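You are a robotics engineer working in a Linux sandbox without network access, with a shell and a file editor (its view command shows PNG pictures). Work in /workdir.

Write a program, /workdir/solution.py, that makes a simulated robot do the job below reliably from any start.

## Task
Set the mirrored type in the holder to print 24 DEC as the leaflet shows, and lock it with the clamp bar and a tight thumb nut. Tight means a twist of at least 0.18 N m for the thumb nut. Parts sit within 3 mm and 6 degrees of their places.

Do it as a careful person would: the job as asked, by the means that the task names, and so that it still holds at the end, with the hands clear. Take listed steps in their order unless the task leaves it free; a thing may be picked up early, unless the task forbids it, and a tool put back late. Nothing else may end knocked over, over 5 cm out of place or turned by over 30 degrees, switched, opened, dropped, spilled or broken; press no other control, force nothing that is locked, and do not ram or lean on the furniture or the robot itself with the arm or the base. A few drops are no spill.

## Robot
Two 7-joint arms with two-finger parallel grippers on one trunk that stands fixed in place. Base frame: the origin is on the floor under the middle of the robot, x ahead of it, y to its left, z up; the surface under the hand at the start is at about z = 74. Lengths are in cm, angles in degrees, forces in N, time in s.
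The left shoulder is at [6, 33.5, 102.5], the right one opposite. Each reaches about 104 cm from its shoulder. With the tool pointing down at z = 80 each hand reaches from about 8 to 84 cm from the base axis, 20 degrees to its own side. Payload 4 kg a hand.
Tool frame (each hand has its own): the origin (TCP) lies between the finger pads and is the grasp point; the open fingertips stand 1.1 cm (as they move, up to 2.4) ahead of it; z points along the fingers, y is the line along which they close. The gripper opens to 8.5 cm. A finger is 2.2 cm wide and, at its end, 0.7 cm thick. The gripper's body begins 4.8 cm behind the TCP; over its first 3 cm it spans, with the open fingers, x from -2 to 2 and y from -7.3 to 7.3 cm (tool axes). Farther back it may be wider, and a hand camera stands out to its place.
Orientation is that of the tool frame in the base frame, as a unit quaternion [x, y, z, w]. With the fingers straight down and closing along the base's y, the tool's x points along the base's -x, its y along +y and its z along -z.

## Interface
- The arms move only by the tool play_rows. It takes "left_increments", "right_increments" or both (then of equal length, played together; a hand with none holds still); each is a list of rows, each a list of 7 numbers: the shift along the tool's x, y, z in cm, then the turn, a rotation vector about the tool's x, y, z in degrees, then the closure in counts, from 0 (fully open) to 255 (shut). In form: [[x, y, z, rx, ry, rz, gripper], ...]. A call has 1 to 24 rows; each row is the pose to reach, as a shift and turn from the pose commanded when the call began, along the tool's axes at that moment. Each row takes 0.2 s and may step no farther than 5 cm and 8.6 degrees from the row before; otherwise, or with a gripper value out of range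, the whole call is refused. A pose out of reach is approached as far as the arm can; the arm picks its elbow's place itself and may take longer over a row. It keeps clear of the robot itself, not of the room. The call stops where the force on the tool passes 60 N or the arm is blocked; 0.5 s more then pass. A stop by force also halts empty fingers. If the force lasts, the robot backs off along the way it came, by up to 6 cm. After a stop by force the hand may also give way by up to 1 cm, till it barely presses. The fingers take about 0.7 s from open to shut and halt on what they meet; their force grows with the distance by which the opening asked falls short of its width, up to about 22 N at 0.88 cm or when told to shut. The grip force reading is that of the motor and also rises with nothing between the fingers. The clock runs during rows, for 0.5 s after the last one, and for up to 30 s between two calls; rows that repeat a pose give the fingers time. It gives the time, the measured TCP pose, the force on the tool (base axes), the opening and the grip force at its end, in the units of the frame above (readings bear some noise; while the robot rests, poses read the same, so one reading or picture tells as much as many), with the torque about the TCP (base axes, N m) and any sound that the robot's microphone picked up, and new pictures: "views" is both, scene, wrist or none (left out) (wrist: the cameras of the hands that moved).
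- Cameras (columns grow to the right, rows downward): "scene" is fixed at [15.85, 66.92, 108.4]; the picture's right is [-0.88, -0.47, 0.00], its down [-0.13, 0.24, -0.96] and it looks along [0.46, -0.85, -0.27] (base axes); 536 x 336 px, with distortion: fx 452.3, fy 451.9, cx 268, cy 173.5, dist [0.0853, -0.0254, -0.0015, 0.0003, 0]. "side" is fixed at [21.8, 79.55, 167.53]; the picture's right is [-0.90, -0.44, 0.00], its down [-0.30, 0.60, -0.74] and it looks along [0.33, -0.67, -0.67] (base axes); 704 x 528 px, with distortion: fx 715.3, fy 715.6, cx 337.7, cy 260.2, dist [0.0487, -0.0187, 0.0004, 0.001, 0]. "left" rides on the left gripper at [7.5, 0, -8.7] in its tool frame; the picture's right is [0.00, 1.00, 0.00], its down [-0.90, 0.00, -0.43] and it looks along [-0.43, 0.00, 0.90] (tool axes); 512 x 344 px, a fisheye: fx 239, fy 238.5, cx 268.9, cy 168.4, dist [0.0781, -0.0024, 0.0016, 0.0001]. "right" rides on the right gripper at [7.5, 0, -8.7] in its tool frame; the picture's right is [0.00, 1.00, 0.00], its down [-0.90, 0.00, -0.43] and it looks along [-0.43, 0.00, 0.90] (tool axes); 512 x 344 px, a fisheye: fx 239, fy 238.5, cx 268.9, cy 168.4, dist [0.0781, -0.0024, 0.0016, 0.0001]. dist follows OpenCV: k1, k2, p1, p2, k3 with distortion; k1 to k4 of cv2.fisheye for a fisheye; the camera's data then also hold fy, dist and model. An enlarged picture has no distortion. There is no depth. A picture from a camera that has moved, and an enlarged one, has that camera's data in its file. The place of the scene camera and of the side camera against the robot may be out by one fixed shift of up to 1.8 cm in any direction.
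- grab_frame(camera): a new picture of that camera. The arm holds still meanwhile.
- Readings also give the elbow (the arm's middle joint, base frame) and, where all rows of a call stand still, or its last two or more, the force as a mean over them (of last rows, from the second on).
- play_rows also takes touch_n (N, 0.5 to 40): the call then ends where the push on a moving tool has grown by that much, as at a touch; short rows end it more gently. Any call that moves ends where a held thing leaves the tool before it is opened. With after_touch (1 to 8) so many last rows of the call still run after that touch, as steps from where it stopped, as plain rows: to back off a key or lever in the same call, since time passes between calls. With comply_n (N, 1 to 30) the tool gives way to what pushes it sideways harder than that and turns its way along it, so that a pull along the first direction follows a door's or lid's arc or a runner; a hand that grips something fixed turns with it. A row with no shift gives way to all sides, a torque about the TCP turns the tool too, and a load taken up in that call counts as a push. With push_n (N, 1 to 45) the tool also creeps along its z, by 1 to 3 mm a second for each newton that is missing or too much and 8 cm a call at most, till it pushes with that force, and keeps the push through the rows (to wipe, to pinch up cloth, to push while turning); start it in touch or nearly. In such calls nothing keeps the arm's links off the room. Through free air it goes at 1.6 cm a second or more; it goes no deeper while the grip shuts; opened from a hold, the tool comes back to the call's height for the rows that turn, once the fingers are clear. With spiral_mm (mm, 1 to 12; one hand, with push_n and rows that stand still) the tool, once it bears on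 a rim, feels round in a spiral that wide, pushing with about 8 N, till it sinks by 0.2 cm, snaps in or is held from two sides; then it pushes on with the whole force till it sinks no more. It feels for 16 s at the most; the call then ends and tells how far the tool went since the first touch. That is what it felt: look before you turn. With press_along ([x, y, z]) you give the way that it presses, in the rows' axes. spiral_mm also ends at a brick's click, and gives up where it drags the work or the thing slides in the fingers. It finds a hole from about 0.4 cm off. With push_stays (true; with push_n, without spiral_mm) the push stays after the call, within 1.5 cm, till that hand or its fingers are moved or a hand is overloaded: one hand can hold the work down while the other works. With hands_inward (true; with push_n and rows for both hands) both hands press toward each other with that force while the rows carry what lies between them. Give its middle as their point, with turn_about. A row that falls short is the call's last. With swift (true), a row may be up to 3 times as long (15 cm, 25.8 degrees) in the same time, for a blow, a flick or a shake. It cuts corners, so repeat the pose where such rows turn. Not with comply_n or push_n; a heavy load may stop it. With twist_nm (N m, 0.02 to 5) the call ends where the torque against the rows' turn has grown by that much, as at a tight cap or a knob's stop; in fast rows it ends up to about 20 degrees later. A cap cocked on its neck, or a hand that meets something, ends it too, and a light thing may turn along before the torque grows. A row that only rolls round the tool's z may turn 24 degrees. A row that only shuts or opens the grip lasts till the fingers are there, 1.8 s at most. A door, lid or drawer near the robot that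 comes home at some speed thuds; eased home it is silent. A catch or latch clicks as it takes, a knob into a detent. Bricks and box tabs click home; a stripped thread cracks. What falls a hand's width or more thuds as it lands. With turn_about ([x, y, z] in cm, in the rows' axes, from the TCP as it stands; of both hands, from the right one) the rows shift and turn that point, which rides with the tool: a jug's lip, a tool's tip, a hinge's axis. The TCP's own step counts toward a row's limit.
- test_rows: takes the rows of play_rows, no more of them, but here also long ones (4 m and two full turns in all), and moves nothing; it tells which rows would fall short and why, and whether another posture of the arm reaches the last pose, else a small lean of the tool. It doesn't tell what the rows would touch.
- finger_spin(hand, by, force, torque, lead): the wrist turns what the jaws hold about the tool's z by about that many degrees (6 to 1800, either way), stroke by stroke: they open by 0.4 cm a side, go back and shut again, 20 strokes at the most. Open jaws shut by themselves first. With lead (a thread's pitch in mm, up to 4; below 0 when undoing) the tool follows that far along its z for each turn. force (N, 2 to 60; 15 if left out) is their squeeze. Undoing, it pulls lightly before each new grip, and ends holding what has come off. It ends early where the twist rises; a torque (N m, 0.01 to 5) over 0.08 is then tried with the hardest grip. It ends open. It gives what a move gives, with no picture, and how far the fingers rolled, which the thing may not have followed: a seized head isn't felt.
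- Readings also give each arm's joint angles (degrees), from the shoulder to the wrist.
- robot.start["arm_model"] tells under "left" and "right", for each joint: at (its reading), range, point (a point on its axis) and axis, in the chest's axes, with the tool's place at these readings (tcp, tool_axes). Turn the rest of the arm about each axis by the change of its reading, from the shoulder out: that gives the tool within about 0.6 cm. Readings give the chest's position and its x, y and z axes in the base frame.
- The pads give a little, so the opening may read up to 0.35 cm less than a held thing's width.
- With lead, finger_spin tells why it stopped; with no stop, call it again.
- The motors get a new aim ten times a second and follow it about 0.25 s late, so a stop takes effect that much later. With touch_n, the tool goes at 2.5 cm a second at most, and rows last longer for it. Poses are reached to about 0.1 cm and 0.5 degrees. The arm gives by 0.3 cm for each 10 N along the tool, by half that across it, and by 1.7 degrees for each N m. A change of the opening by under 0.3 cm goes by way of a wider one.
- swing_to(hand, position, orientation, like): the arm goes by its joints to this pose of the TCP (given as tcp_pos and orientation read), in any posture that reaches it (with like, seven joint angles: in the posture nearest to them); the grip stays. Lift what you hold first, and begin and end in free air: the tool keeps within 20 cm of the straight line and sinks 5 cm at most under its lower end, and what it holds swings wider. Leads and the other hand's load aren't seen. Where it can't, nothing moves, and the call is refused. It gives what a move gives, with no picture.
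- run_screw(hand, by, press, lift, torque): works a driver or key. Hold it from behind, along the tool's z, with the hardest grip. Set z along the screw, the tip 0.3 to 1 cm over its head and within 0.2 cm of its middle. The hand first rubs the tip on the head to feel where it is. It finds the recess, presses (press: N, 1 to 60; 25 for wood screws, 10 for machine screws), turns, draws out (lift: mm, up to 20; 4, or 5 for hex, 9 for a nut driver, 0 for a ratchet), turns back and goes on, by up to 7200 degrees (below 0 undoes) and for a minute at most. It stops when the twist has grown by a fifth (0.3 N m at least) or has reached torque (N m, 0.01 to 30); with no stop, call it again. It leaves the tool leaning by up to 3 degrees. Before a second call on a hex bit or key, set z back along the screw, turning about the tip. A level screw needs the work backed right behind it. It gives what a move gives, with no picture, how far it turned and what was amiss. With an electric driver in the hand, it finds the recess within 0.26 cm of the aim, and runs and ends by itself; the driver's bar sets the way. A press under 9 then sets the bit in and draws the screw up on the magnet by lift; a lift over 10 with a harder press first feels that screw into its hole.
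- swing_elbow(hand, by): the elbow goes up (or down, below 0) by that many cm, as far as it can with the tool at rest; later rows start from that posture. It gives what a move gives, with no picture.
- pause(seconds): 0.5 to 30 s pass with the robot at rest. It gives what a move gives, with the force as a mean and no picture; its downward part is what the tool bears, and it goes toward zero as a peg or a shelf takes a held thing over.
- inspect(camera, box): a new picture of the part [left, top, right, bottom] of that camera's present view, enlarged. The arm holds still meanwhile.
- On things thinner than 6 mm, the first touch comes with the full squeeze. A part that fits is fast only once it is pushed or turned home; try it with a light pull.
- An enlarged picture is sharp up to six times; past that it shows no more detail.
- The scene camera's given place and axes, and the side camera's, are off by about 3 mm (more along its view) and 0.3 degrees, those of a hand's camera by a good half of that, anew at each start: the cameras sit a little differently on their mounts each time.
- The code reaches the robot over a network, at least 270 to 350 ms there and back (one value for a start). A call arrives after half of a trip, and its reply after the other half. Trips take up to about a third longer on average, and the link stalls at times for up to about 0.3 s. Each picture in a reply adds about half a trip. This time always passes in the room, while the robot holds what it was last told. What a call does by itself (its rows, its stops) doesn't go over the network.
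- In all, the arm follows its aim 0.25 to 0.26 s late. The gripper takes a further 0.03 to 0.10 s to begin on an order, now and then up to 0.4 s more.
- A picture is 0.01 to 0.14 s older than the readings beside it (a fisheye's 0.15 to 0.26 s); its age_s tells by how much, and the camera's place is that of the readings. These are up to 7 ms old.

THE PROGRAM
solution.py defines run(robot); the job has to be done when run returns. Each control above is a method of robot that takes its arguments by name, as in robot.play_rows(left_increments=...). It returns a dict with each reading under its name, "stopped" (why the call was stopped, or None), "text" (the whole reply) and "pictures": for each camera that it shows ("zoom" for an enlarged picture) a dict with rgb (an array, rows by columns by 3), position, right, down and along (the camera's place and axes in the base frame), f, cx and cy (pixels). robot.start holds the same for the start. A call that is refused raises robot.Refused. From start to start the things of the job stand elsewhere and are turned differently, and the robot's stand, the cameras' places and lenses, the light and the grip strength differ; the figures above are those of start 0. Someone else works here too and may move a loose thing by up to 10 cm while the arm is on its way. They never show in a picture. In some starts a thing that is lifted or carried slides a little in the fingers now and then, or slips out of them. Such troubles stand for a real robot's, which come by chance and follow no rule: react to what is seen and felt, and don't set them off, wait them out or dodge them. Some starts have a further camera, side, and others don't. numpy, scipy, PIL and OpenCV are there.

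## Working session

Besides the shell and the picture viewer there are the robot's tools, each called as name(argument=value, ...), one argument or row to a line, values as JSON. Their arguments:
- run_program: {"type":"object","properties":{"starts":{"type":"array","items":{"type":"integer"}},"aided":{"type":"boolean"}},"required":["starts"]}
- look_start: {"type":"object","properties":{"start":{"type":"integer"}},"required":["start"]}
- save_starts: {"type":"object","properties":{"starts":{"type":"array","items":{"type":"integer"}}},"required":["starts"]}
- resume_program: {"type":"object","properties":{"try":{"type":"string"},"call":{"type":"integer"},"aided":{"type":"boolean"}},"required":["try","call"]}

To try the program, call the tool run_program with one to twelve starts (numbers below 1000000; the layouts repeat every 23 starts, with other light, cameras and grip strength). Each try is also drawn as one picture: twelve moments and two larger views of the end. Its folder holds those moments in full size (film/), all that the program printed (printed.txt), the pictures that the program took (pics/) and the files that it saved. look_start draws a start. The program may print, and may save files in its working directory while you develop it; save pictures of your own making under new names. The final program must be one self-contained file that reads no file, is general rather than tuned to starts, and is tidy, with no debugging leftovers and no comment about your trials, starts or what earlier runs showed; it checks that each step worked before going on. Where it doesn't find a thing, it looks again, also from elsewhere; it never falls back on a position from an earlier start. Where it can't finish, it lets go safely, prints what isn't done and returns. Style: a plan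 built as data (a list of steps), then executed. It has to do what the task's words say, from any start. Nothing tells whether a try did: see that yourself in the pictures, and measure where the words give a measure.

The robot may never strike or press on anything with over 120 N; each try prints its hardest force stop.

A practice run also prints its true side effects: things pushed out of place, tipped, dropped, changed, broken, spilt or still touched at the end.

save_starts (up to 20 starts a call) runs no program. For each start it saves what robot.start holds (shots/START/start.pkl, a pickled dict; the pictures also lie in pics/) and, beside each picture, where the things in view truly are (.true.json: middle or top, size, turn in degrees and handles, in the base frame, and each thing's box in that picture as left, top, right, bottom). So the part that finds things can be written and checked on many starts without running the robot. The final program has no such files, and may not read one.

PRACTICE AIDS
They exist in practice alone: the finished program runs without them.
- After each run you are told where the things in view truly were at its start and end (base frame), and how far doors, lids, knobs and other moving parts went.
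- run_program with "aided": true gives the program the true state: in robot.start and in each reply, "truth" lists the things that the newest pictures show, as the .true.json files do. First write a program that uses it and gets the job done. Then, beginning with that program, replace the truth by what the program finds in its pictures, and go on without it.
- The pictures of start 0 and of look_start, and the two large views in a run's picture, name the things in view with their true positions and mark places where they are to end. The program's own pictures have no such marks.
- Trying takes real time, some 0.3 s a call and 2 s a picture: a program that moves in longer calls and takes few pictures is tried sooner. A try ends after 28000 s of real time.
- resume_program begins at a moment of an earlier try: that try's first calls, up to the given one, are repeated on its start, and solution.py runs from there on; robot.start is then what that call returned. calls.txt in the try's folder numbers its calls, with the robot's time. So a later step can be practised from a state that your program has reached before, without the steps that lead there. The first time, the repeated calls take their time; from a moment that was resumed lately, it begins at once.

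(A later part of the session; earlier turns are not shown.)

```bash
cd /workdir; cat src/4_vision.py src/5_arm.py
```

```text
# ---------------------------------------------------------------- vision

SLANTS = 8  # edge directions told apart in a search


def ramp(value, low, high):
    return np.clip((value - low) / (high - low), 0, 1)


def blur(image, sigma):
    return cv2.GaussianBlur(image.astype(np.float32), (0, 0), sigma)


def sample(image, pixels):
    pixels = np.asarray(pixels, np.float32)
    return cv2.remap(image, pixels[..., 0], pixels[..., 1], cv2.INTER_LINEAR, borderMode=cv2.BORDER_REPLICATE)


def paints_of(tones):
    """How well each pixel goes with each paint, from its lightness, redness and yellowness against the table."""
    light, a, b = cv2.split(tones)
    red, brass = ramp(a - 0.5 * b, 0.35, 0.75), ramp(b - 0.5 * a, 0.5, 0.8)
    grey = ramp(abs(a), 0.16, 0.08) * ramp(abs(b + 0.03), 0.16, 0.09)
    beige = ramp(b, 0.1, 0.18) * (1 - red) * (1 - brass)
    paper = np.maximum(ramp(b, 0.04, 0.08) * ramp(b, 0.24, 0.18) * ramp(light, -0.15, 0.05), ramp(light, 0.25, 0.35))
    return np.stack([beige, red, brass, grey, grey * ramp(light, 0, -0.2), ramp(b, -0.14, -0.22), paper])


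def edges_of(tones):
    """Each pixel's edge, as a complex number: its strength from 0 to 1 and twice its direction."""
    slope = (cv2.Sobel(tones, -1, 1, 0) + 1j * cv2.Sobel(tones, -1, 0, 1)) / 8
    return (slope ** 2).sum(2) / ((abs(slope) ** 2).sum(2) + 0.025 ** 2)


class View:
    """An undistorted picture with its camera."""

    def __init__(self, picture, camera, white, target):
        rgb = picture["rgb"]
        self.camera, self.target = camera, target
        self.f, self.centre = picture["f"], np.array([picture["cx"], picture["cy"]])
        self.size = np.array(rgb.shape[1::-1])
        self.scale = self.f / norm(target - self.eye)
        self.grain = max(0.7, 0.25 * self.scale ** 0.4)
        light = np.log((blur(rgb, self.grain) + 12) / (white + 12)).astype(np.float32)
        r, g, b = cv2.split(np.where(rgb >= 250, light.max(2, keepdims=True), light))
        self.tones = cv2.merge([g, 2 * (r - g), 2 * (g - b)])
        self.paints = paints_of(self.tones)
        self.near_red = cv2.dilate(self.paints[PAINTS.index("red")], np.ones((5, 5)))
        self.free = np.ones(g.shape, np.uint8)
        self.screens = []
        self.coarse = {}

    @property
    def eye(self):
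        return self.camera[:3, 3]

    def project(self, points):
        local = carry(inv(self.camera), points)
        return self.f * local[..., :2] / np.maximum(local[..., 2:], 0.1) + self.centre

    def spot(self, pixel, height):
        """The point at this height that a pixel shows."""
        ray = self.camera[:3, :3] @ np.r_[(pixel - self.centre) / self.f, 1]
        return self.eye + ray * (height - self.eye[2]) / min(ray[2], -1e-3)

    def blank(self, corners):
        """Leave out the part of the picture that a convex body covers."""
        pixels = np.clip(self.project(corners), -2e4, 2e4).astype(np.int32)
        cv2.fillConvexPoly(self.free, cv2.convexHull(pixels), 0)

    def shows(self, pixels):
        cell = np.clip(np.round(pixels).astype(int), 0, self.size - 1)
        return ((pixels > 3) & (pixels < self.size - 4)).all(-1) & (self.free[cell[..., 1], cell[..., 0]] > 0)

    def sees(self, points):
        seen = self.shows(self.project(points))
        for solid, pose in self.screens:
            seen[seen] = ~solid.hides(carry(inv(pose), points[seen]), carry(inv(pose), self.eye))
        return seen

    def cues(self, cell):
        """Maps, from -1 to 1 and in cells of this size, of each paint and each slant of edge; 0 where hidden."""
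        if cell not in self.coarse:
            zoom = min(1.0, 1 / (cell * self.scale))
            tones, free, *paints = (cv2.resize(image, None, fx=zoom, fy=zoom, interpolation=cv2.INTER_AREA)
                                    for image in (self.tones, self.free, *self.paints))
            edge, seen = edges_of(tones), cv2.erode(free, np.ones((3, 3)), borderValue=0)
            edges = [abs(edge) * ramp(np.cos(np.angle(edge) - 2 * np.pi * k / SLANTS), 0.5, 0.9) for k in range(SLANTS)]
            maps = paints + [cv2.dilate(slant, np.ones((3, 3))) for slant in edges]
            self.coarse[cell] = zoom, np.stack([(2 * blur(m, 0.8) - 1) * seen for m in maps])
        return self.coarse[cell]


def patches(view, paint, thickness, area):
    """The middles of the patches of a paint that are at least so thick and so large."""
    mask = (view.paints[PAINTS.index(paint)] > 0.5) * view.free
    mask = cv2.morphologyEx(mask, cv2.MORPH_OPEN, np.ones((int(thickness * view.scale) | 1,) * 2))
    _, _, stats, middles = cv2.connectedComponentsWithStats(mask)
    middles = middles[1:][stats[1:, cv2.CC_STAT_AREA] > area * view.scale ** 2]
    return [view.spot(middle, TABLE + 2.5) for middle in middles]


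def grey_squares(view, side=2.3, cell=0.16):
    """The middles of the cubes that would show the grey, about level squares in a picture: the spacer is one."""
    axis = span(min(26, 400 / view.scale), cell)
    plan = (grid(axis, axis, [0]) + [*view.target[:2], TABLE + 2.6]).reshape(len(axis), len(axis), 3)
    pixels = view.project(plan)
    edge = edges_of(sample(blur(view.tones, 0.4 * cell * view.scale), pixels)) * view.shows(pixels)
    cells = span(side, cell) + 1j * span(side, cell)[:, None]
    squareness = 0
    for slant in np.exp(1j * np.radians(np.arange(0, 90, 10))):
        sides = []
        for normal in slant * 1j ** np.arange(4):
            local = cells / normal
            kernel = np.exp(-0.5 * ((local.real - side / 2) / 0.15) ** 2) * (abs(local.imag) < 0.42 * side)
            sides.append(np.maximum(cv2.filter2D((edge / normal ** 2).real, -1, kernel / kernel.sum()), 0))
        squareness = np.maximum(squareness, np.prod(sides, 0) ** 0.1)
    pale = view.paints[PAINTS.index("grey")] * ramp(view.tones[..., 0], -0.5, -0.3)
    heat = squareness * blur(sample(pale, pixels), 0.4 / cell)
    peaks = (heat == cv2.dilate(heat, np.ones((13, 13)))) & (heat > 0.63)
    return list(plan[peaks][np.argsort(-heat[peaks])] - 1.2 * Z)


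def busiest_dark(view, cell=0.2):
    """Where dark grey things show the most edges: the holder, if it is in the picture."""
    zoom, cues = view.cues(cell)
    heat = blur((cues[-SLANTS:].max(0) > -0.3) * np.maximum(cues[PAINTS.index("dark")], 0), 3.5 / cell)
    return [view.spot(np.array(cv2.minMaxLoc(heat)[3]) / zoom, TABLE + 2)] if heat.max() > 0.1 else []


def search(shape, view, point, ground, paint, turns, spread, cell):
    """Score the shape in each turn, resting on the ground with its paint near the line of sight to the point.

    Gives each turn's best score and pose.
    """
    ray = unit(point - view.eye)
    facing = np.einsum("ijk,ok->oij", shape.normals, -ray @ turns)
    edge_shown = ((facing > 0.05) & shape.bare).any(2) & ((facing.prod(2) < 0) | ~shape.smooth) & ~shape.red
    spot_shown = -ray @ turns @ shape.spot_normals.T > 0.25
    cue = spot_shown & (shape.spot_paints == PAINTS.index(paint))
    useful = cue.sum(1) >= 0.25 * cue.sum(1).max()
    turns, cue, shown = turns[useful], cue[useful], np.c_[spot_shown, edge_shown][useful]
    middle = np.einsum("oij,oj->oi", turns, cue @ shape.spots / cue.sum(1, keepdims=True))
    height = ground - (turns[:, 2] @ shape.hull.T).min(1) + middle[:, 2]
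    origins = view.eye + ray * ((height - view.eye[2]) / ray[2])[:, None] - middle
    axes = view.camera[:3, :3]
    points = (np.vstack([shape.spots, shape.points]) @ turns.transpose(0, 2, 1) + (origins - view.eye)[:, None]) @ axes
    along = np.cross(shape.normals[:, 0], shape.normals[:, 1]) @ turns.transpose(0, 2, 1) @ axes
    rims = points[:, len(shape.spots):]
    along = along[..., :2] - along[..., 2:] * rims[..., :2] / rims[..., 2:]
    slants = np.round(np.arctan2(along[..., 0], -along[..., 1]) * SLANTS / np.pi).astype(int) % SLANTS
    layers = np.c_[np.tile(shape.spot_paints, (len(turns), 1)), len(view.paints) + slants][shown]
    zoom, cues = view.cues(cell)
    lens = np.diag([view.f * zoom, view.f * zoom, 1])
    lens[:2, 2] = (view.centre + 0.5) * zoom
    points, firsts = (lens @ points[shown].T).astype(np.float32, order="C"), np.cumsum(shown.sum(1)) - shown.sum(1)
    offsets, scores = grid(span(spread, 2 * cell), span(spread, 2 * cell), [0]), []
    for offset in (offsets @ axes @ lens.T).astype(np.float32):
        moved = points + offset[:, None]
        column, row = (np.clip(moved[k] / np.maximum(moved[2], 0.1), 0, cues.shape[2 - k] - 1).astype(int) for k in (0, 1))
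        scores.append(np.add.reduceat(cues.take((layers * cues.shape[1] + row) * cues.shape[2] + column), firsts))
    poses = np.tile(np.eye(4), (len(turns), 1, 1))
    poses[:, :3, :3], poses[:, :3, 3] = turns, origins + offsets[np.argmax(scores, 0)]
    return np.max(scores, 0) / (shown.sum(1) + 20), poses


Match = namedtuple("Match", "points pull miss weight")


def match_edges(shape, pose, view, reach):
    """For each edge point in sight: how far off the nearest edge in the picture is, and along what direction."""
    points, pull, red = shape.edges_from(carry(inv(pose), view.eye))
    points, pull = carry(pose, points), pull @ pose[:3, :3].T
    shown = view.sees(points)
    points, pull, red, pixels = points[shown], pull[shown], red[shown], view.project(points[shown])
    if not len(points):
        return Match(points, pull, np.zeros(0), np.zeros(0))
    across = unit(view.project(points + 0.01 * np.cross(pull, unit(points - view.eye))) - pixels)[:, ::-1] * [1, -1]
    scale = ((view.project(points + 0.01 * pull) - pixels) * across).sum(1) / 0.01
    across, scale = across * np.sign(scale)[:, None], abs(scale) + 1e-6
    steps = span(min(np.ceil(reach * scale.max()) + 2, 60), 1.0)
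    line = pixels[:, None] + steps[:, None] * across[:, None]
    aside = 1.5 * view.grain * across[:, None, ::-1] * [1, -1]
    profile = sum(sample(view.tones, line + k * aside) for k in (-1, 0, 1)) / 3
    change, near_red = np.gradient(profile, axis=1), sample(view.near_red, line)
    slope = np.where(red[:, None], np.maximum(-change[..., 1], 0) * near_red, norm(change, axis=2) * (1 - near_red))
    left, mid, right = slope[:, :-2], slope[:, 1:-1], slope[:, 2:]
    offset = (steps[1:-1] + 0.5 * (left - right) / np.minimum(left - 2 * mid + right, -1e-9)) / scale[:, None]
    strength = mid ** 2 / (mid ** 2 + 0.015 ** 2) * ((mid >= left) & (mid > right) & view.shows(line[:, 1:-1]))
    appeal = strength * mid ** 0.5 * np.exp(-1.5 * np.minimum(abs(offset) / reach, 4) ** 2)
    best = np.arange(len(points)), appeal.argmax(1)
    return Match(points, pull, np.clip(offset[best], -2 * reach, 2 * reach), strength[best])


def levers(match, origin):
    """How a small shift and a small turn about the origin move each edge point along its pull."""
    return np.c_[match.pull, np.cross(match.points - origin, match.pull)]


def robust_step(rows, miss, weight, reach, stiffness, strain):
    step = np.zeros(rows.shape[1])
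    for _ in range(4):
        w = weight / (1 + ((miss - rows @ step) / (0.4 * reach)) ** 2) ** 2
        step = np.linalg.solve((rows.T * w) @ rows + stiffness + 0.05 * np.eye(len(step)),
                               (rows.T * w) @ miss - stiffness @ strain)
    return step


def nudged(pose, step, origin):
    return shift(origin + step[:3]) @ turn(np.degrees(step[3:])) @ shift(-origin) @ pose


def strain_of(pose, rest, point):
    return np.r_[carry(pose, point) - carry(rest, point), np.radians(rotvec_of(pose @ inv(rest)))]


def fit(shape, pose, views, reaches, stiffness):
    """Draw the shape's edges onto those in the pictures, held to the given pose by springs of this stiffness."""
    rest = pose
    for reach in reaches:
        origin = carry(pose, shape.middle)
        match = Match(*map(np.concatenate, zip(*(match_edges(shape, pose, view, reach) for view in views))))
        strain = strain_of(pose, rest, shape.middle)
        pose = nudged(pose, robust_step(levers(match, origin), match.miss, match.weight, reach, stiffness, strain), origin)
    return pose


def rate(shape, pose, view, within):
    """How well the picture bears out the shape at this pose, from 0 to 1, and how much of the shape is in it."""
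    match = match_edges(shape, pose, view, 2 * within)
    spots, paints = shape.spots_from(carry(inv(pose), view.eye))
    pixels, shown = view.project(carry(pose, spots)), view.sees(carry(pose, spots))
    if shown.sum() < 5 or len(match.miss) < 5:
        return 0.0, 0.0
    column, row = np.round(pixels[shown]).astype(int).T
    hits = view.paints[paints[shown], row, column]
    painted = np.prod([hits[paints[shown] == paint].mean() for paint in set(paints[shown])])
    return painted * np.mean(match.weight * np.exp(-0.5 * (match.miss / within) ** 2)), shown.mean()


def calibrate(shape, sightings, views):
    """Fit a shape that stands level on the table, and the camera's error on its mount, to views from one camera.

    The sightings are the poses at which each view alone puts the shape.
    """
    rough = np.median(sightings, 0)
    pose = rest = shift(*rough[:2, 3], TABLE) @ turn(rotvec_of(rough)[2] * Z)
    cameras, fix = [view.camera for view in views], np.eye(4)
    stiffness = np.diag([0, 0, 20, 3e5, 3e5, 0] + [0.1] * 3 + [300] * 3)
    for reach, trust in ((0.15, 1.0), (0.3, 0.3), (0.2, 0.2), (0.15, 0.15), (0.1, 0.1), (0.08, 0.08), *[(0.06, 0.06)] * 2):
        rows, misses, weights = [], [], []
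        for sighting, view in zip(sightings, views):
            match = match_edges(shape, sighting, view, reach)
            on_camera = levers(match, view.eye).reshape(-1, 2, 3) @ view.camera[:3, :3]
            apart = match.points - carry(pose @ inv(sighting), match.points)
            rows.append(np.c_[levers(match, pose[:3, 3]), -on_camera.reshape(-1, 6)])
            misses.append(match.miss + (apart * match.pull).sum(1))
            weights.append(match.weight)
        strain = np.r_[strain_of(pose, rest, 0 * Z), strain_of(fix, np.eye(4), 0 * Z)]
        step = robust_step(*map(np.concatenate, (rows, misses, weights)), trust, stiffness, strain)
        pose, fix = nudged(pose, step[:6], pose[:3, 3]), fix @ nudged(np.eye(4), step[6:], 0 * Z)
        sightings = [pose] * len(views)
        for view, camera in zip(views, cameras):
            view.camera = camera @ fix
    return pose, fix
# ---------------------------------------------------------------- arms

DOWN = turn(180 * Y)
CAMERA = shift(7.5, 0, -8.75) @ turn(-25.5 * Y) @ turn(90 * Z)
UPPER_ARM, FOREARM, WRIST_TO_TCP = 42.1, 31.4, 31.0
SHUT = 255


def tool_turn(yaw, lean=(0, 0, 0)):
    return turn(lean) @ turn(yaw * Z) @ DOWN


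def yaw_and_lean(pose):
    lean = swing(-Z, pose[:3, 2])
    level = turn(-lean) @ spin(pose) @ DOWN
    return np.degrees(np.arctan2(level[1, 0], level[0, 0])), lean


def line(start, goal, step):
    """Evenly spaced poses on the straight way from start to goal."""
    move, rotvec = (goal - start)[:3, 3], rotvec_of(goal @ inv(start))
    count = int(max(norm(move) / step, norm(rotvec) / 6)) + 1
    return [shift(start[:3, 3] + t * move) @ turn(t * rotvec) @ spin(start) for t in np.arange(1, count + 1) / count]


class Arm:
    """One arm: its moves, its grip and its camera."""

    def __init__(self, robot, side):
        self.robot, self.side = robot, side
        start = robot.start
        self.shoulder = np.add(start["chest position"], start["arm_model"][side]["point"][1])
        self.lens = start["pictures"][side]
        self.white = None
        self.camera_fix = np.eye(4)
        self.camera_shifts = {}
        self.closure = 0
        self.headroom = STUD_TOP + 1.2
        self.read(start)
        self.aim = self.pose

    def read(self, reply):
        self.pose = shift(reply[self.side + "_tcp_pos"])
        self.pose[:3, :3] = Rotation.from_quat(reply[self.side + "_orientation"]).as_matrix()
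        self.width = reply[self.side + "_gripper_width"]
        self.elbow = np.array(reply[self.side + "_elbow"])
        self.force = np.array(reply.get(self.side + "_mean force", reply[self.side + "_ft_force"]))
        self.torque = np.array(reply[self.side + "_wrist_torque"])

    def posture(self, pose, elbow=None):
        """The arm's stretch, wrist bend, wrist roll and elbow at a pose, with the elbow at its highest."""
        wrist = carry(pose, -WRIST_TO_TCP * Z)
        stretch, way = norm(wrist - self.shoulder), unit(wrist - self.shoulder)
        if elbow is None:
            along = min((UPPER_ARM ** 2 - FOREARM ** 2 + stretch ** 2) / (2 * stretch), UPPER_ARM)
            elbow = self.shoulder + along * way + np.sqrt(UPPER_ARM ** 2 - along ** 2) * unit(Z - way[2] * way)
        forearm = (wrist - elbow) @ pose[:3, :3]
        return stretch, angle(forearm, Z), np.degrees(np.arctan2(forearm[1], forearm[0])), elbow

    def reaches(self, pose, spare=0.5):
        stretch, bend, roll, _ = self.posture(pose)
        return 29 < stretch < UPPER_ARM + FOREARM - spare and 14 < bend < 110 and abs(roll) < 150

    def rows(self, poses):
        steps = [inv(self.aim) @ pose for pose in poses]
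        return {self.side + "_increments": [[*map(float, s[:3, 3]), *map(float, rotvec_of(s)), self.closure] for s in steps]}

    def play(self, poses, **how):
        """Go through the poses. Tells why the arm stopped short, or None."""
        for first in range(0, len(poses), 20):
            batch = poses[first:first + 20]
            reply = self.robot.play_rows(**self.rows(batch), **how)
            self.read(reply)
            miss = inv(batch[-1]) @ self.pose
            if reply["stopped"] or norm(miss[:3, 3]) > 1.0 or norm(rotvec_of(miss)) > 2.5:
                level = norm(rotvec_of(miss)) < 0.8
                self.aim = shift(self.pose[:3, 3]) @ spin(batch[-1] if level else self.pose)
                return reply["stopped"] or "the pose is out of reach"
            self.aim = batch[-1]
        return None

    def move(self, goal, step=2.5, **how):
        return self.play(line(self.aim, goal, step), **how)

    def settle(self, goal, within):
        """In free air, take out the small error with which the arm came to a pose. Tells why it stopped, or None."""
        for _ in range(4):
            miss, rotvec = (goal - self.pose)[:3, 3], rotvec_of(goal @ inv(self.pose))
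            print("   settle", miss.round(2), rotvec.round(1))  # DEV
            if norm(rotvec) < 0.45:
                rotvec = 0 * rotvec
                if abs(miss[:2]).max() < within and abs(miss[2]) < 2 * within:
                    break
            stopped = self.move(shift(self.aim[:3, 3] + 0.9 * miss) @ turn(rotvec) @ spin(self.aim), 0.1, touch_n=6)
            if stopped:
                return stopped
        self.aim = goal
        return None

    def open_to(self, width):
        self.closure = int(np.clip(round((8.54 - width) / 0.03365), 0, SHUT))
        return self.play([self.aim] * 2)

    def shut(self):
        self.closure = SHUT
        return self.play([self.aim] * 3)

    def lifted(self, pose, load=()):
        """The pose raised till the hand and its load clear all that stands on the table."""
        points = np.vstack([bulk.hull for bulk in hand_bulk(3.0)] + [np.reshape(load, (-1, 3))])
        return shift(0, 0, max(0, TABLE + self.headroom - carry(pose, points)[:, 2].min())) @ pose

    def route(self, start, goal, load, detour):
        """Poses over the table from start to goal, turning the way that keeps the wrist within its range."""
        (yaw, lean), (end_yaw, end_lean) = yaw_and_lean(start), yaw_and_lean(goal)
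        move, roll_now = (goal - start)[:3, 3], self.posture(self.pose, self.elbow)[2]
        routes = []
        for laps in (-1, 0, 1):
            twist = (end_yaw - yaw + 180) % 360 - 180 + 360 * laps
            count = int(max((norm(move) + 3 * detour) / 3.5, (abs(twist) + norm(end_lean - lean)) / 8)) + 1
            poses = [shift(start[:3, 3] + t * move - detour * np.sin(np.pi * t) * X)
                     @ tool_turn(yaw + t * twist, lean + t * (end_lean - lean)) for t in np.arange(1, count + 1) / count]
            rolls = np.unwrap([roll_now] + [self.posture(pose)[2] for pose in poses], period=360)
            routes.append((abs(rolls[-1]), laps, poses))
        return [self.lifted(pose, load) for pose in min(routes)[2]]

    def raise_elbow(self):
        sag = self.posture(self.pose)[3][2] - self.elbow[2]
        if sag > 2.5:
            self.read(self.robot.swing_elbow(hand=self.side, by=float(sag)))

    def picture(self, target, radius):
        """An enlarged view of what lies within the radius of a point.

        The camera's given place is steadier than the reading of the tool's, but off by a fixed shift.
        """
        sight = carry(inv(self.pose @ CAMERA), target)
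        off, lens = np.radians(angle(sight, Z)), self.lens
        bent = off * (1 + sum(k * off ** (2 * i + 2) for i, k in enumerate(lens["dist"])))
        middle = np.array([lens["cx"], lens["cy"]]) + lens["f"] * bent * unit(sight[:2])
        half, size = lens["f"] * np.arctan(radius / norm(sight)), lens["rgb"].shape[1::-1]
        box = [int(v) for s in (-1, 1) for v in np.clip(middle + s * half, 0, size)]
        picture = self.robot.inspect(camera=self.side, box=box)["pictures"]["zoom"]
        given = shift(picture["position"])
        given[:3, :3] = Rotation.from_matrix(np.c_[picture["right"], picture["down"], picture["along"]]).as_matrix()
        self.camera_shifts.setdefault(given.round(2).tobytes(), (given - self.pose @ CAMERA)[:3, 3])
        given = shift(-np.mean(list(self.camera_shifts.values()), 0)) @ given
        self.pose = given @ inv(CAMERA)
        if self.white is None:
            self.white = np.median(picture["rgb"], axis=(0, 1))
        view = View(picture, given @ self.camera_fix, self.white, target)
        fingers, rest = hand_bulk(round(self.width, 1))
        for corners in fingers.corners + rest.corners[:3]:
            view.blank(carry(self.pose, corners + 0.08 * np.sign(corners - corners.mean(0))))
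        return view
```

```bash
cd /workdir; cat src/6_scene.py src/7_looks.py src/8_grips.py
```

```text
# ---------------------------------------------------------------- finding things

def turns_of(rests, yaws):
    return np.array([(turn(yaw * Z) @ turn(rest))[:3, :3] for rest in rests for yaw in yaws])


UPRIGHT = [0 * Z]
LEANING = [16 * heading(way) for way in range(0, 360, 90)]
LYING = [90 * Y, -90 * Y, 90 * X, -108 * X]
ANY_WAY_UP = turns_of(UPRIGHT + LEANING + LYING + [180 * X], range(0, 360, 12))
BLANK = "unread block"
PRISMS = {**{glyph: type_block(glyph) for glyph in GLYPHS}, BLANK: [BODY, FOOT], "spacer": SPACER, "nut": NUT,
          "bar": BAR, "holder": HOLDER, "mat": MAT, "leaflet": LEAFLET}
PITCH = {"bar": 0.35, "holder": 0.6, "mat": 1.2, "leaflet": 2.0}
SHAPES = {name: Shape(prisms, PITCH.get(name, 0.25)) for name, prisms in PRISMS.items()}

RELIEF = Prism(oblong(-0.8, 0.8, -1.1, 1.1), 2.8, 3.0)
BULKS = {name: Bulk([BODY, FOOT, RELIEF] if prisms[0] is BODY else prisms, PITCH.get(name, 0.4))
         for name, prisms in PRISMS.items()}

Kind = namedtuple("Kind", "names paint clues turns spread cell least")
RED = Kind([*GLYPHS, "nut"], "red", lambda view: patches(view, "red", 0, 0.3), ANY_WAY_UP, 0.16, 0.08, 0.45)
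GREY = Kind(["spacer"], "grey", grey_squares, ANY_WAY_UP, 0.85, 0.07, 0.65)
BRASS = Kind(["bar"], "brass", lambda view: patches(view, "brass", 0.8, 10),
             turns_of(UPRIGHT + [90 * X], range(0, 180, 4)), 2.4, 0.15, 0.55)
BEIGE = Kind([BLANK], "beige", lambda view: patches(view, "beige", 1.4, 3), ANY_WAY_UP, 0.5, 0.08, 0.45)
STEEL = Kind(["holder"], "dark", busiest_dark, turns_of(UPRIGHT, range(0, 360, 4)), 5.0, 0.2, 0.6)
NAVY = Kind(["mat"], "navy", lambda view: patches(view, "navy", 2, 100), turns_of(UPRIGHT, range(0, 180, 4)), 6, 0.3, 0.6)
PAPER = Kind(["leaflet"], "paper", lambda view: [view.target], turns_of([63 * X], range(-120, -59, 3)), 18, 0.5, 0.3)
Thing = namedtuple("Thing", "name pose quality share")


def recognise(kind, view, point, ground):
    """The thing of this kind that best explains what the picture shows at the point."""
    guesses = []
    for name in kind.names:
        scores, poses = search(SHAPES[name], view, point, ground, kind.paint, kind.turns, kind.spread, kind.cell)
        guesses += [(score, name, pose) for score, pose in zip(scores, poses)]
    tried, things = [], []
    for _, name, pose in sorted(guesses, key=lambda guess: -guess[0])[:80]:
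        if len(tried) < 5 and all(name != n or norm(rotvec_of(pose @ inv(p))) > 40 for n, p in tried):
            tried.append((name, pose))
            shape = SHAPES[name]
            stiffness = np.diag([0, 0, 1] + [shape.radius ** 3 * 0.1] * 2 + [0])
            pose = fit(shape, pose, [view], kind.cell * np.array([4, 3, 2, 2, 1.5, 1.2, 1]), stiffness)
            things.append(Thing(name, pose, *rate(shape, pose, view, 0.6 * kind.cell)))
    return max(things, key=lambda thing: thing.quality)


def bears_glyph(name, pose, views):
    """Whether no other glyph goes better with the block at this pose."""
    def score(glyph):
        return sum(rate(SHAPES[glyph], pose, view, 0.05)[0] for view in views)

    print("   glyph", name, sorted([(round(float(score(glyph)), 2), glyph) for glyph in GLYPHS])[::-1][:3])  # DEV
    return score(name) > 0.97 * max(map(score, GLYPHS))


def middle_of(thing):
    return carry(thing.pose, SHAPES[thing.name].middle)


def gap_between(bulk, pose, other, other_pose):
    """About how far apart two bodies are; below zero if they overlap."""
    relative = inv(other_pose) @ pose
    apart = norm(carry(relative, bulk.middle) - other.middle) - bulk.radius - other.radius
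    if apart > 5:
        return apart
    return min(other.gaps(carry(relative, bulk.skin)).min(), bulk.gaps(carry(inv(relative), other.skin)).min())


class Scene:
    """What stands where on the table."""

    def __init__(self):
        self.things = []
        self.seated = set()

    def get(self, name):
        return next((thing for thing in self.things if thing.name == name), None)

    def forget(self, name):
        self.things = [thing for thing in self.things if thing.name != name]
        self.seated.discard(name)

    def drop(self, old):
        self.things = [thing for thing in self.things if thing is not old]

    def clear(self, point, radius):
        """Forget the loose things round a point."""
        self.things = [thing for thing in self.things if thing.name in (*self.seated, "mat", "leaflet")
                       or norm((middle_of(thing) - point)[:2]) > radius]

    def put(self, name, pose):
        self.forget(name)
        self.things.append(Thing(name, pose, 1.0, 1.0))

    def seat(self, name, pose):
        self.put(name, pose)
        self.seated.add(name)

    def add(self, new):
        """Take in a sighting, unless it is at odds with a better one."""
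        def clashes(thing):
            apart = norm(middle_of(thing) - middle_of(new))
            if thing.name == new.name:
                return apart < {"mat": 10, BLANK: 1.5}.get(new.name, np.inf)
            return apart < 1.5 and not {thing.name, new.name} & {"mat", "holder"}

        def worth(thing):
            return thing.quality * thing.share * (0.5 if thing.name == BLANK else 1)

        if all(worth(thing) < worth(new) for thing in self.things if clashes(thing)):
            self.things = [thing for thing in self.things if not clashes(thing)] + [new]

    def is_new(self, view, point, paint):
        """Whether a patch of this paint lies on the table, and no thing that is known well accounts for it."""
        end = view.spot(view.project(point), TABLE)
        for thing in self.things:
            has_paint = PAINTS.index(paint) in SHAPES[thing.name].spot_paints and thing.share > 0.9
            if has_paint or thing.name == "leaflet" or paint == "grey" and thing.name != "mat":
                if BULKS[thing.name].hides(carry(inv(thing.pose), [end]), carry(inv(thing.pose), view.eye))[0]:
                    return False
        return 30 < point[0] < 89 and abs(point[1]) < 62

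    def ground(self, point):
        """The height on which a thing at this place most likely stands."""
        height = 0
        for thing in self.things:
            x, y, _ = carry(inv(thing.pose), point)
            if thing.name == "mat":
                height = max(height, 0.6 * ramp(max(abs(x) - 9.5, abs(y) - 7.5), 1, -1))
            elif thing.name == "holder" and abs(x) < 8 and abs(y + 2) < 3.7:
                height = max(height, FLOOR if abs(y - ROW_Y) < 1 else SHELF)
            elif thing.name == "bar" and "bar" in self.seated and abs(x) < 6.6 and abs(y) < 1.9:
                height = max(height, SHELF + 1.4)
        return TABLE + height

    def screen(self, view, name, pose):
        """Tell the view what may hide parts of the named thing."""
        middle = carry(pose, SHAPES[name].middle)
        view.screens = [(BULKS[thing.name], thing.pose) for thing in self.things
                        if thing.name not in (name, "mat", "leaflet", BLANK) and norm(middle_of(thing) - middle) < 11]

    def room(self, bulk, pose, but=None):
        """The gap between a body and the nearest thing, the table included. Loose things count as a little larger."""
        gaps = [gap_between(bulk, pose, BULKS[thing.name], thing.pose) - 0.25 * (thing.name not in self.seated)
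                for thing in self.things if thing.name != but]
        return min(gaps + [carry(pose, bulk.hull)[:, 2].min() - TABLE])

    def free_round(self, name, pose):
        """The gap between the named part, were it at this pose, and the nearest other thing."""
        return min(gap_between(BULKS[name], pose, BULKS[thing.name], thing.pose) + 2.5 * (thing.name == "mat")
                   for thing in self.things if thing.name != name)
# ---------------------------------------------------------------- looking about

TILES = {"left": [(66, 10), (68, 38), (48, 40), (48, 12)], "right": [(66, -10), (68, -36), (48, -38), (48, -12)]}
SIGHTS = [unit(np.array([-np.tan(np.radians(down)), np.tan(np.radians(aside)), 1]))
          for down in (12, 0, 24) for aside in (0, -20, 20)]


class Lookout:
    """Moves the arms, one at a time, through free air and keeps the scene up to date."""

    def __init__(self, robot):
        self.arms = {side: Arm(robot, side) for side in ("left", "right")}
        self.scene = Scene()
        self.arm = None

    def misses_leaflet(self, pose, width=8.5, margin=2.0):
        leaflet = self.scene.get("leaflet")
        return not leaflet or all(gap_between(bulk, pose, BULKS["leaflet"], leaflet.pose) > margin
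                                  for bulk in hand_bulk(width))

    def travel(self, arm, goal, load=()):
        """Go up, over the table and down to the goal. The load is given as points in the tool frame."""
        start = arm.lifted(arm.aim, load)
        for detour in (0, 5, 10, 16):
            poses = arm.route(start, goal, load, detour)
            if all(self.misses_leaflet(pose, round(arm.width, 1), 0.8) for pose in poses[:-2]):
                break
        else:
            raise Trouble("the leaflet is in the way")
        stopped = arm.play(line(arm.aim, start, 1.5) + poses + line(poses[-1], goal, 1.0))
        if stopped:
            raise Mishap(f"the {arm.side} arm stopped on its way: {stopped}")
        arm.raise_elbow()

    def park(self, arm):
        side = np.sign(arm.shoulder[1])
        self.travel(arm, shift(42, 38 * side, 100) @ tool_turn(90 * side))

    def use(self, side):
        """Make way for this arm."""
        if self.arm is not self.arms[side]:
            self.park(self.arms["left" if side == "right" else "right"])
            self.arm = self.arms[side]
            self.arm.raise_elbow()
        return self.arm

    def look(self, target, distance, radius, way=Z, yaw=None):
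        """A view of the target from about this distance and way, with the tool at about this yaw if one is given."""
        arm, target = self.arm, np.array(target, float)
        outward = np.cross(unit((target - arm.shoulder) * [1, 1, 0]), Z)
        wish, effort = (yaw_and_lean(arm.aim)[0], 0.1) if yaw is None else (yaw, 0.5)
        choices = []
        for twist, lean, (rank, sight) in product(range(-180, 180, 20), (0, 14, 28, 42), enumerate(SIGHTS)):
            tool = tool_turn(wish + twist, lean * outward)
            back = -tool[:3, :3] @ sight
            pose = shift(target + distance * back) @ tool @ shift(-CAMERA[:3, 3])
            choices.append((angle(back, way) + effort * abs(twist) + 0.2 * lean + 0.7 * rank, len(choices), pose))
        for _, _, pose in sorted(choices):
            pose = arm.lifted(pose)
            if arm.reaches(pose, 1.5) and self.misses_leaflet(pose):
                self.travel(arm, pose)
                return arm.picture(target, radius)
        raise Mishap(f"the {arm.side} camera can't get near {target.round()}")

    def notice(self, view, kinds=(NAVY, RED, BRASS, BEIGE, GREY)):
        """Add to the scene what is new in the view, with a closer picture of each small thing."""
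        for kind in kinds:
            for point in kind.clues(view):
                if kind is GREY and self.scene.get("spacer") and self.scene.get("spacer").share > 0.9:
                    break
                inside = view.shows(view.project(point + grid((-1, 1), (-1, 1), [0]))).all()
                if not (inside and self.scene.is_new(view, point, kind.paint)):
                    continue
                close = view
                if kind.cell * view.scale < 2.2 and kind.cell < 0.2:
                    close = self.arm.picture(point, 2.2 * SHAPES[kind.names[0]].radius ** 0.8)
                    point = min(kind.clues(close), key=lambda clue: norm(clue - point), default=point)
                thing = recognise(kind, close, point, self.scene.ground(point) if kind.cell < 0.2 else TABLE)
                if thing.name in GLYPHS and angle(thing.pose[:3, 2], close.eye - point) > 62:
                    thing = thing._replace(name=BLANK)
                print("   seen", getattr(close, "number", 0), thing.name, middle_of(thing).round(1), round(thing.quality, 2), round(thing.share, 2))  # DEV
                if thing.quality > kind.least and thing.share > 0.6:
                    self.scene.add(thing)

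    def find_leaflet(self):
        for y, way in ((4, heading(170, 60)), (-8, heading(160, 50)), (16, heading(185, 55))):
            view = self.look((86, y, 87), 44, 36, way)
            thing = recognise(PAPER, view, view.target, TABLE)
            print("   seen", view.number, thing.name, middle_of(thing).round(1), rotvec_of(thing.pose).round(), round(thing.quality, 2), round(thing.share, 2))  # DEV
            if thing.quality > PAPER.least:
                self.scene.add(thing)
            if thing.quality > 1.5 * PAPER.least:
                break
        if not self.scene.get("leaflet"):
            raise Trouble("the leaflet is not to be seen")

    def find_holder(self):
        for x, y in ((62, 2), (64, -14), (64, 18), (48, 0), (56, -28), (56, 32)):
            self.notice(self.look((x, y, TABLE), 32, 20), [STEEL])
            if self.scene.get("holder"):
                return
        raise Trouble("the holder is not to be seen")

    def measure_holder(self):
        """Look at the holder from all round, to learn just where it is and how the camera sits on the hand."""
        holder = self.scene.get("holder")
        middle = carry(holder.pose, (0, -2, SHELF))
        side = np.sign(self.arm.shoulder[1])
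        views = [self.look(middle, distance, 11, heading(side * yaw + 180, lean), side * yaw) for yaw, distance, lean in
                 ((80, 17, 25), (100, 28, 0), (170, 22, 15), (250, 28, 20), (270, 17, 25))]
        known = STEEL._replace(turns=holder.pose[None, :3, :3], spread=3.0, cell=0.12)
        sightings = [recognise(known, view, middle, TABLE).pose for view in views]
        pose, fix = calibrate(SHAPES["holder"], sightings, views)
        quality = sorted(rate(SHAPES["holder"], pose, view, 0.05)[0] for view in views)[1]
        print("   holder", pose[:3, 3].round(2), rotvec_of(pose).round(2), "fix", fix[:3, 3].round(2), rotvec_of(fix).round(2), round(quality, 2))  # DEV
        if quality < 0.5:
            raise Mishap("the holder could not be measured")
        self.arm.camera_fix = self.arm.camera_fix @ fix
        self.scene.seat("holder", (pose + holder.pose) / 2 if "holder" in self.scene.seated else pose)

    def survey(self, way=Z):
        for x, y in TILES[self.arm.side]:
            self.notice(self.look((x, y, TABLE + 1), 29, 19, way))

    def look_at(self, target, distance, radius, way=Z):
        """A view with the arm that is nearer to the target, unless the one in use is near enough."""
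        if abs(target[1] - self.arm.shoulder[1]) > 45:
            self.use("left" if target[1] > 0 else "right")
        return self.look(target, distance, radius, way)

    def read_blanks(self):
        """Look at the face of each block whose glyph has not shown yet."""
        for thing in [thing for thing in self.scene.things if thing.name == BLANK]:
            self.scene.drop(thing)
            self.notice(self.look_at(middle_of(thing), 20, 7, unit(thing.pose[:3, 2] + 1.05 * Z)))

    def find(self, name, near=None):
        """Look for a thing: round the given place, then all over the table from several sides."""
        def searches():
            for way in (Z, heading(150, 25)) * (near is not None):
                yield self.notice(self.look_at((*near[:2], TABLE + 1), 30, 19, way))
                yield self.read_blanks()
            yield self.read_blanks()
            for way in (heading(120, 25), heading(240, 25)):
                for side in sorted(self.arms, key=lambda side: side != self.arm.side):
                    self.use(side)
                    yield self.survey(way)
                    yield self.read_blanks()

        if self.scene.get(name) or any(self.scene.get(name) for _ in searches()):
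            return
        blank = self.scene.get(BLANK)
        if not blank or name not in GLYPHS:
            raise Trouble(f"{name} is not to be seen")
        self.scene.drop(blank)
        self.scene.put(name, blank.pose)
# ---------------------------------------------------------------- choosing how to take a part

# A grip is the tool's pose in the part's frame; a move takes a part with it to a goal.
Grip = namedtuple("Grip", "cost tool width")
Move = namedtuple("Move", "side grip symmetry opening goal final")
Handle = namedtuple("Handle", "core sides depths slides symmetries")
BLOCK_HANDLE = Handle(1.4 * Z, ((Y, 2.4), (X, 2.2)), (0.1, -0.15, -0.4), (0, 0.25, 0.5, 0.75), (0,))
HANDLES = {
    "bar": Handle(0.54 * Z, ((Y, 3.78), (Z, 1.08)), (0.25, 0.05, -0.2), (0, 1.2), (0, 180)),
    "nut": Handle(2.05 * Z, ((Y, 2.7),), (0.45, 0.2, -0.1), (0,), range(0, 360, 30)),
}
FOOT_BULK = Bulk([FOOT], 0.3)
STAGES = sorted(product(range(41, 60, 3), range(-15, 16, 3)), key=lambda spot: norm(np.subtract(spot, (48, 0))))


@lru_cache(None)
def grips_of(name):
    """The ways of pinching a part, the surest first."""
    handle, grips = HANDLES.get(name, BLOCK_HANDLE), []
    slides = sorted({side * slide for slide in handle.slides for side in (-1, 1)})
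    leans = [0] + [side * lean for lean in (8, 16, 24, 32, 45, 58, 75, 90, 105, 122, 135, 150, 165) for side in (-1, 1)]
    for (axis, width), side, lean, skew in product(handle.sides, (1, -1), leans + [180], (0, -4, 4, -8, 8)):
        across, down = side * axis, -Y if axis is Z else -Z
        tool = np.eye(4)
        tool[:3, :3] = np.c_[np.cross(across, down), across, down]
        tool = tool @ turn(lean * Y) @ turn(skew * X)
        for (shallow, depth), slide in product(enumerate(handle.depths), slides):
            pose = shift(handle.core) @ tool @ shift(slide, 0, depth - tip_ahead(width))
            grips.append(Grip(6 * shallow + 2 * handle.slides.index(abs(slide)) + 8 * abs(skew), pose, width))
    return grips


class Planner:
    """Chooses an arm, a grip and, where the part can't go straight to its place, a spot to set it down on the way."""

    def __init__(self, arms, scene):
        self.arms, self.scene = arms, scene

    def fits(self, name, pose, width, margin=0.1):
        fingers, rest = hand_bulk(round(width, 1))
        return self.scene.room(fingers, pose, name) > margin and self.scene.room(rest, pose, name) > 0.7

    def reaches(self, arm, pose):
        return arm.reaches(pose) and arm.reaches(arm.lifted(pose @ shift(0, 0, -3)) @ shift(0, 0, -1.5), 0.2)

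    def opening_for(self, name, pose, grip):
        """The opening with which the hand gets round the part, or None."""
        fingers = hand_bulk(grip.width)[0]
        if name not in HANDLES and gap_between(fingers, grip.tool, FOOT_BULK, np.eye(4)) < 0.25:
            return None
        if self.fits(name, pose, grip.width):
            for spare in (2.0, 1.2, 0.6):
                if all(self.fits(name, pose @ shift(0, 0, -back), grip.width + spare) for back in (0, 1.5, 3)):
                    return grip.width + spare
        return None

    def can_leave(self, arm, name, pose, width, margin=0.1):
        return self.reaches(arm, pose) and all(self.fits(name, shift(0, 0, rise) @ pose, width + spare, margin)
                                               for rise, spare in ((0, -0.2), (0, 0.5), (1.5, -0.2), (1.5, 0.5)))

    def takes(self, name, grips, in_use):
        """The arms and grips that can take the part where it lies, the best first."""
        choices, pose = [], self.scene.get(name).pose
        for degrees in HANDLES.get(name, BLOCK_HANDLE).symmetries:
            symmetry = turn(degrees * Z)
            for grip in grips:
                tool = pose @ symmetry @ grip.tool
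                lean = angle(tool[:3, 2], -Z)
                for side in self.arms if lean < 62 else ():
                    cost = grip.cost + 0.5 * lean + 4 * (side != in_use) + 0.03 * angle(tool[:3, 0], self.arms[side].aim[:3, 0])
                    choices.append((cost, len(choices), side, grip, symmetry, tool))
        for _, _, side, grip, symmetry, tool in sorted(choices):
            if self.reaches(self.arms[side], tool):
                yield side, grip, symmetry, tool

    def stage_for(self, arm, name, grip, rests):
        """A pose on a free spot of the table, in reach of both arms, at which this grip can leave the part."""
        bulk, now = BULKS[name], yaw_and_lean(arm.aim)[0]
        for rest in (turn(rest) for rest in rests if angle((turn(rest) @ grip.tool)[:3, 2], -Z) < 62):
            rest = shift(-carry(rest, bulk.middle) * [1, 1, 0] - carry(rest, bulk.hull)[:, 2].min() * Z) @ rest
            yaws = now - yaw_and_lean(rest @ grip.tool)[0] + np.array(sorted(range(-180, 180, 30), key=abs))
            for margin, (x, y), yaw in product((4.5, 2.8), STAGES, yaws):
                pose = shift(x, y, TABLE) @ turn(yaw * Z) @ rest
                if self.reaches(arm, pose @ grip.tool) and self.scene.free_round(name, pose) > margin:
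                    if self.can_leave(arm, name, pose @ grip.tool, grip.width + 0.7):
                        return pose
        return None

    def move_for(self, name, places, in_use):
        """The next move that brings the part nearer to one of these places, which are all alike."""
        limit = 17 if name in HANDLES else 33
        final = [grip for grip in grips_of(name) if angle(grip.tool[:3, 2], -Z) < limit and abs(grip.tool[1, 1]) > 0.9999]
        for side, grip, symmetry, tool in self.takes(name, final, in_use):
            arm = self.arms[side]
            handiest = sorted(places, key=lambda place: abs(arm.posture(place @ grip.tool)[2]))
            goal = next((place for place in handiest if self.can_leave(arm, name, place @ grip.tool, grip.width)), None)
            opening = goal is not None and self.opening_for(name, tool, grip)
            if opening:
                return Move(side, grip, symmetry, opening, goal, True)
        rests = UPRIGHT if self.scene.get(name).pose[2, 2] > -0.6 else LYING[:3]
        usable = [grip for grip in grips_of(name) if any(angle((turn(rest) @ grip.tool)[:3, 2], -Z) < 62 for rest in rests)]
        for side, grip, symmetry, tool in self.takes(name, usable, in_use):
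            opening = self.opening_for(name, tool, grip)
            goal = self.stage_for(self.arms[side], name, grip, rests) if opening else None
            if goal is not None:
                return Move(side, grip, symmetry, opening, goal, False)
        raise Mishap(f"no hand can take {name}")

    def spinning_grasp(self, pose, in_use):
        """The arm, and the grasp as near the vertical as it can reach, for turning the nut at this pose."""
        handle = HANDLES["nut"]
        head = carry(pose, handle.core)
        for lean, side in product((0, 2, 4, 6), sorted(self.arms, key=lambda side: side != in_use)):
            arm = self.arms[side]
            outward = np.cross(unit((head - arm.shoulder) * [1, 1, 0]), Z)
            grasps = [shift(head) @ tool_turn(yaw, lean * outward) @ shift(0, 0, handle.depths[0] - tip_ahead(2.7))
                      for yaw in range(0, 360, 30)]
            grasp = min(grasps, key=lambda grasp: abs(arm.posture(grasp)[2]))
            if self.reaches(arm, grasp):
                return side, grasp
        raise Trouble("no hand reaches the stud")
```

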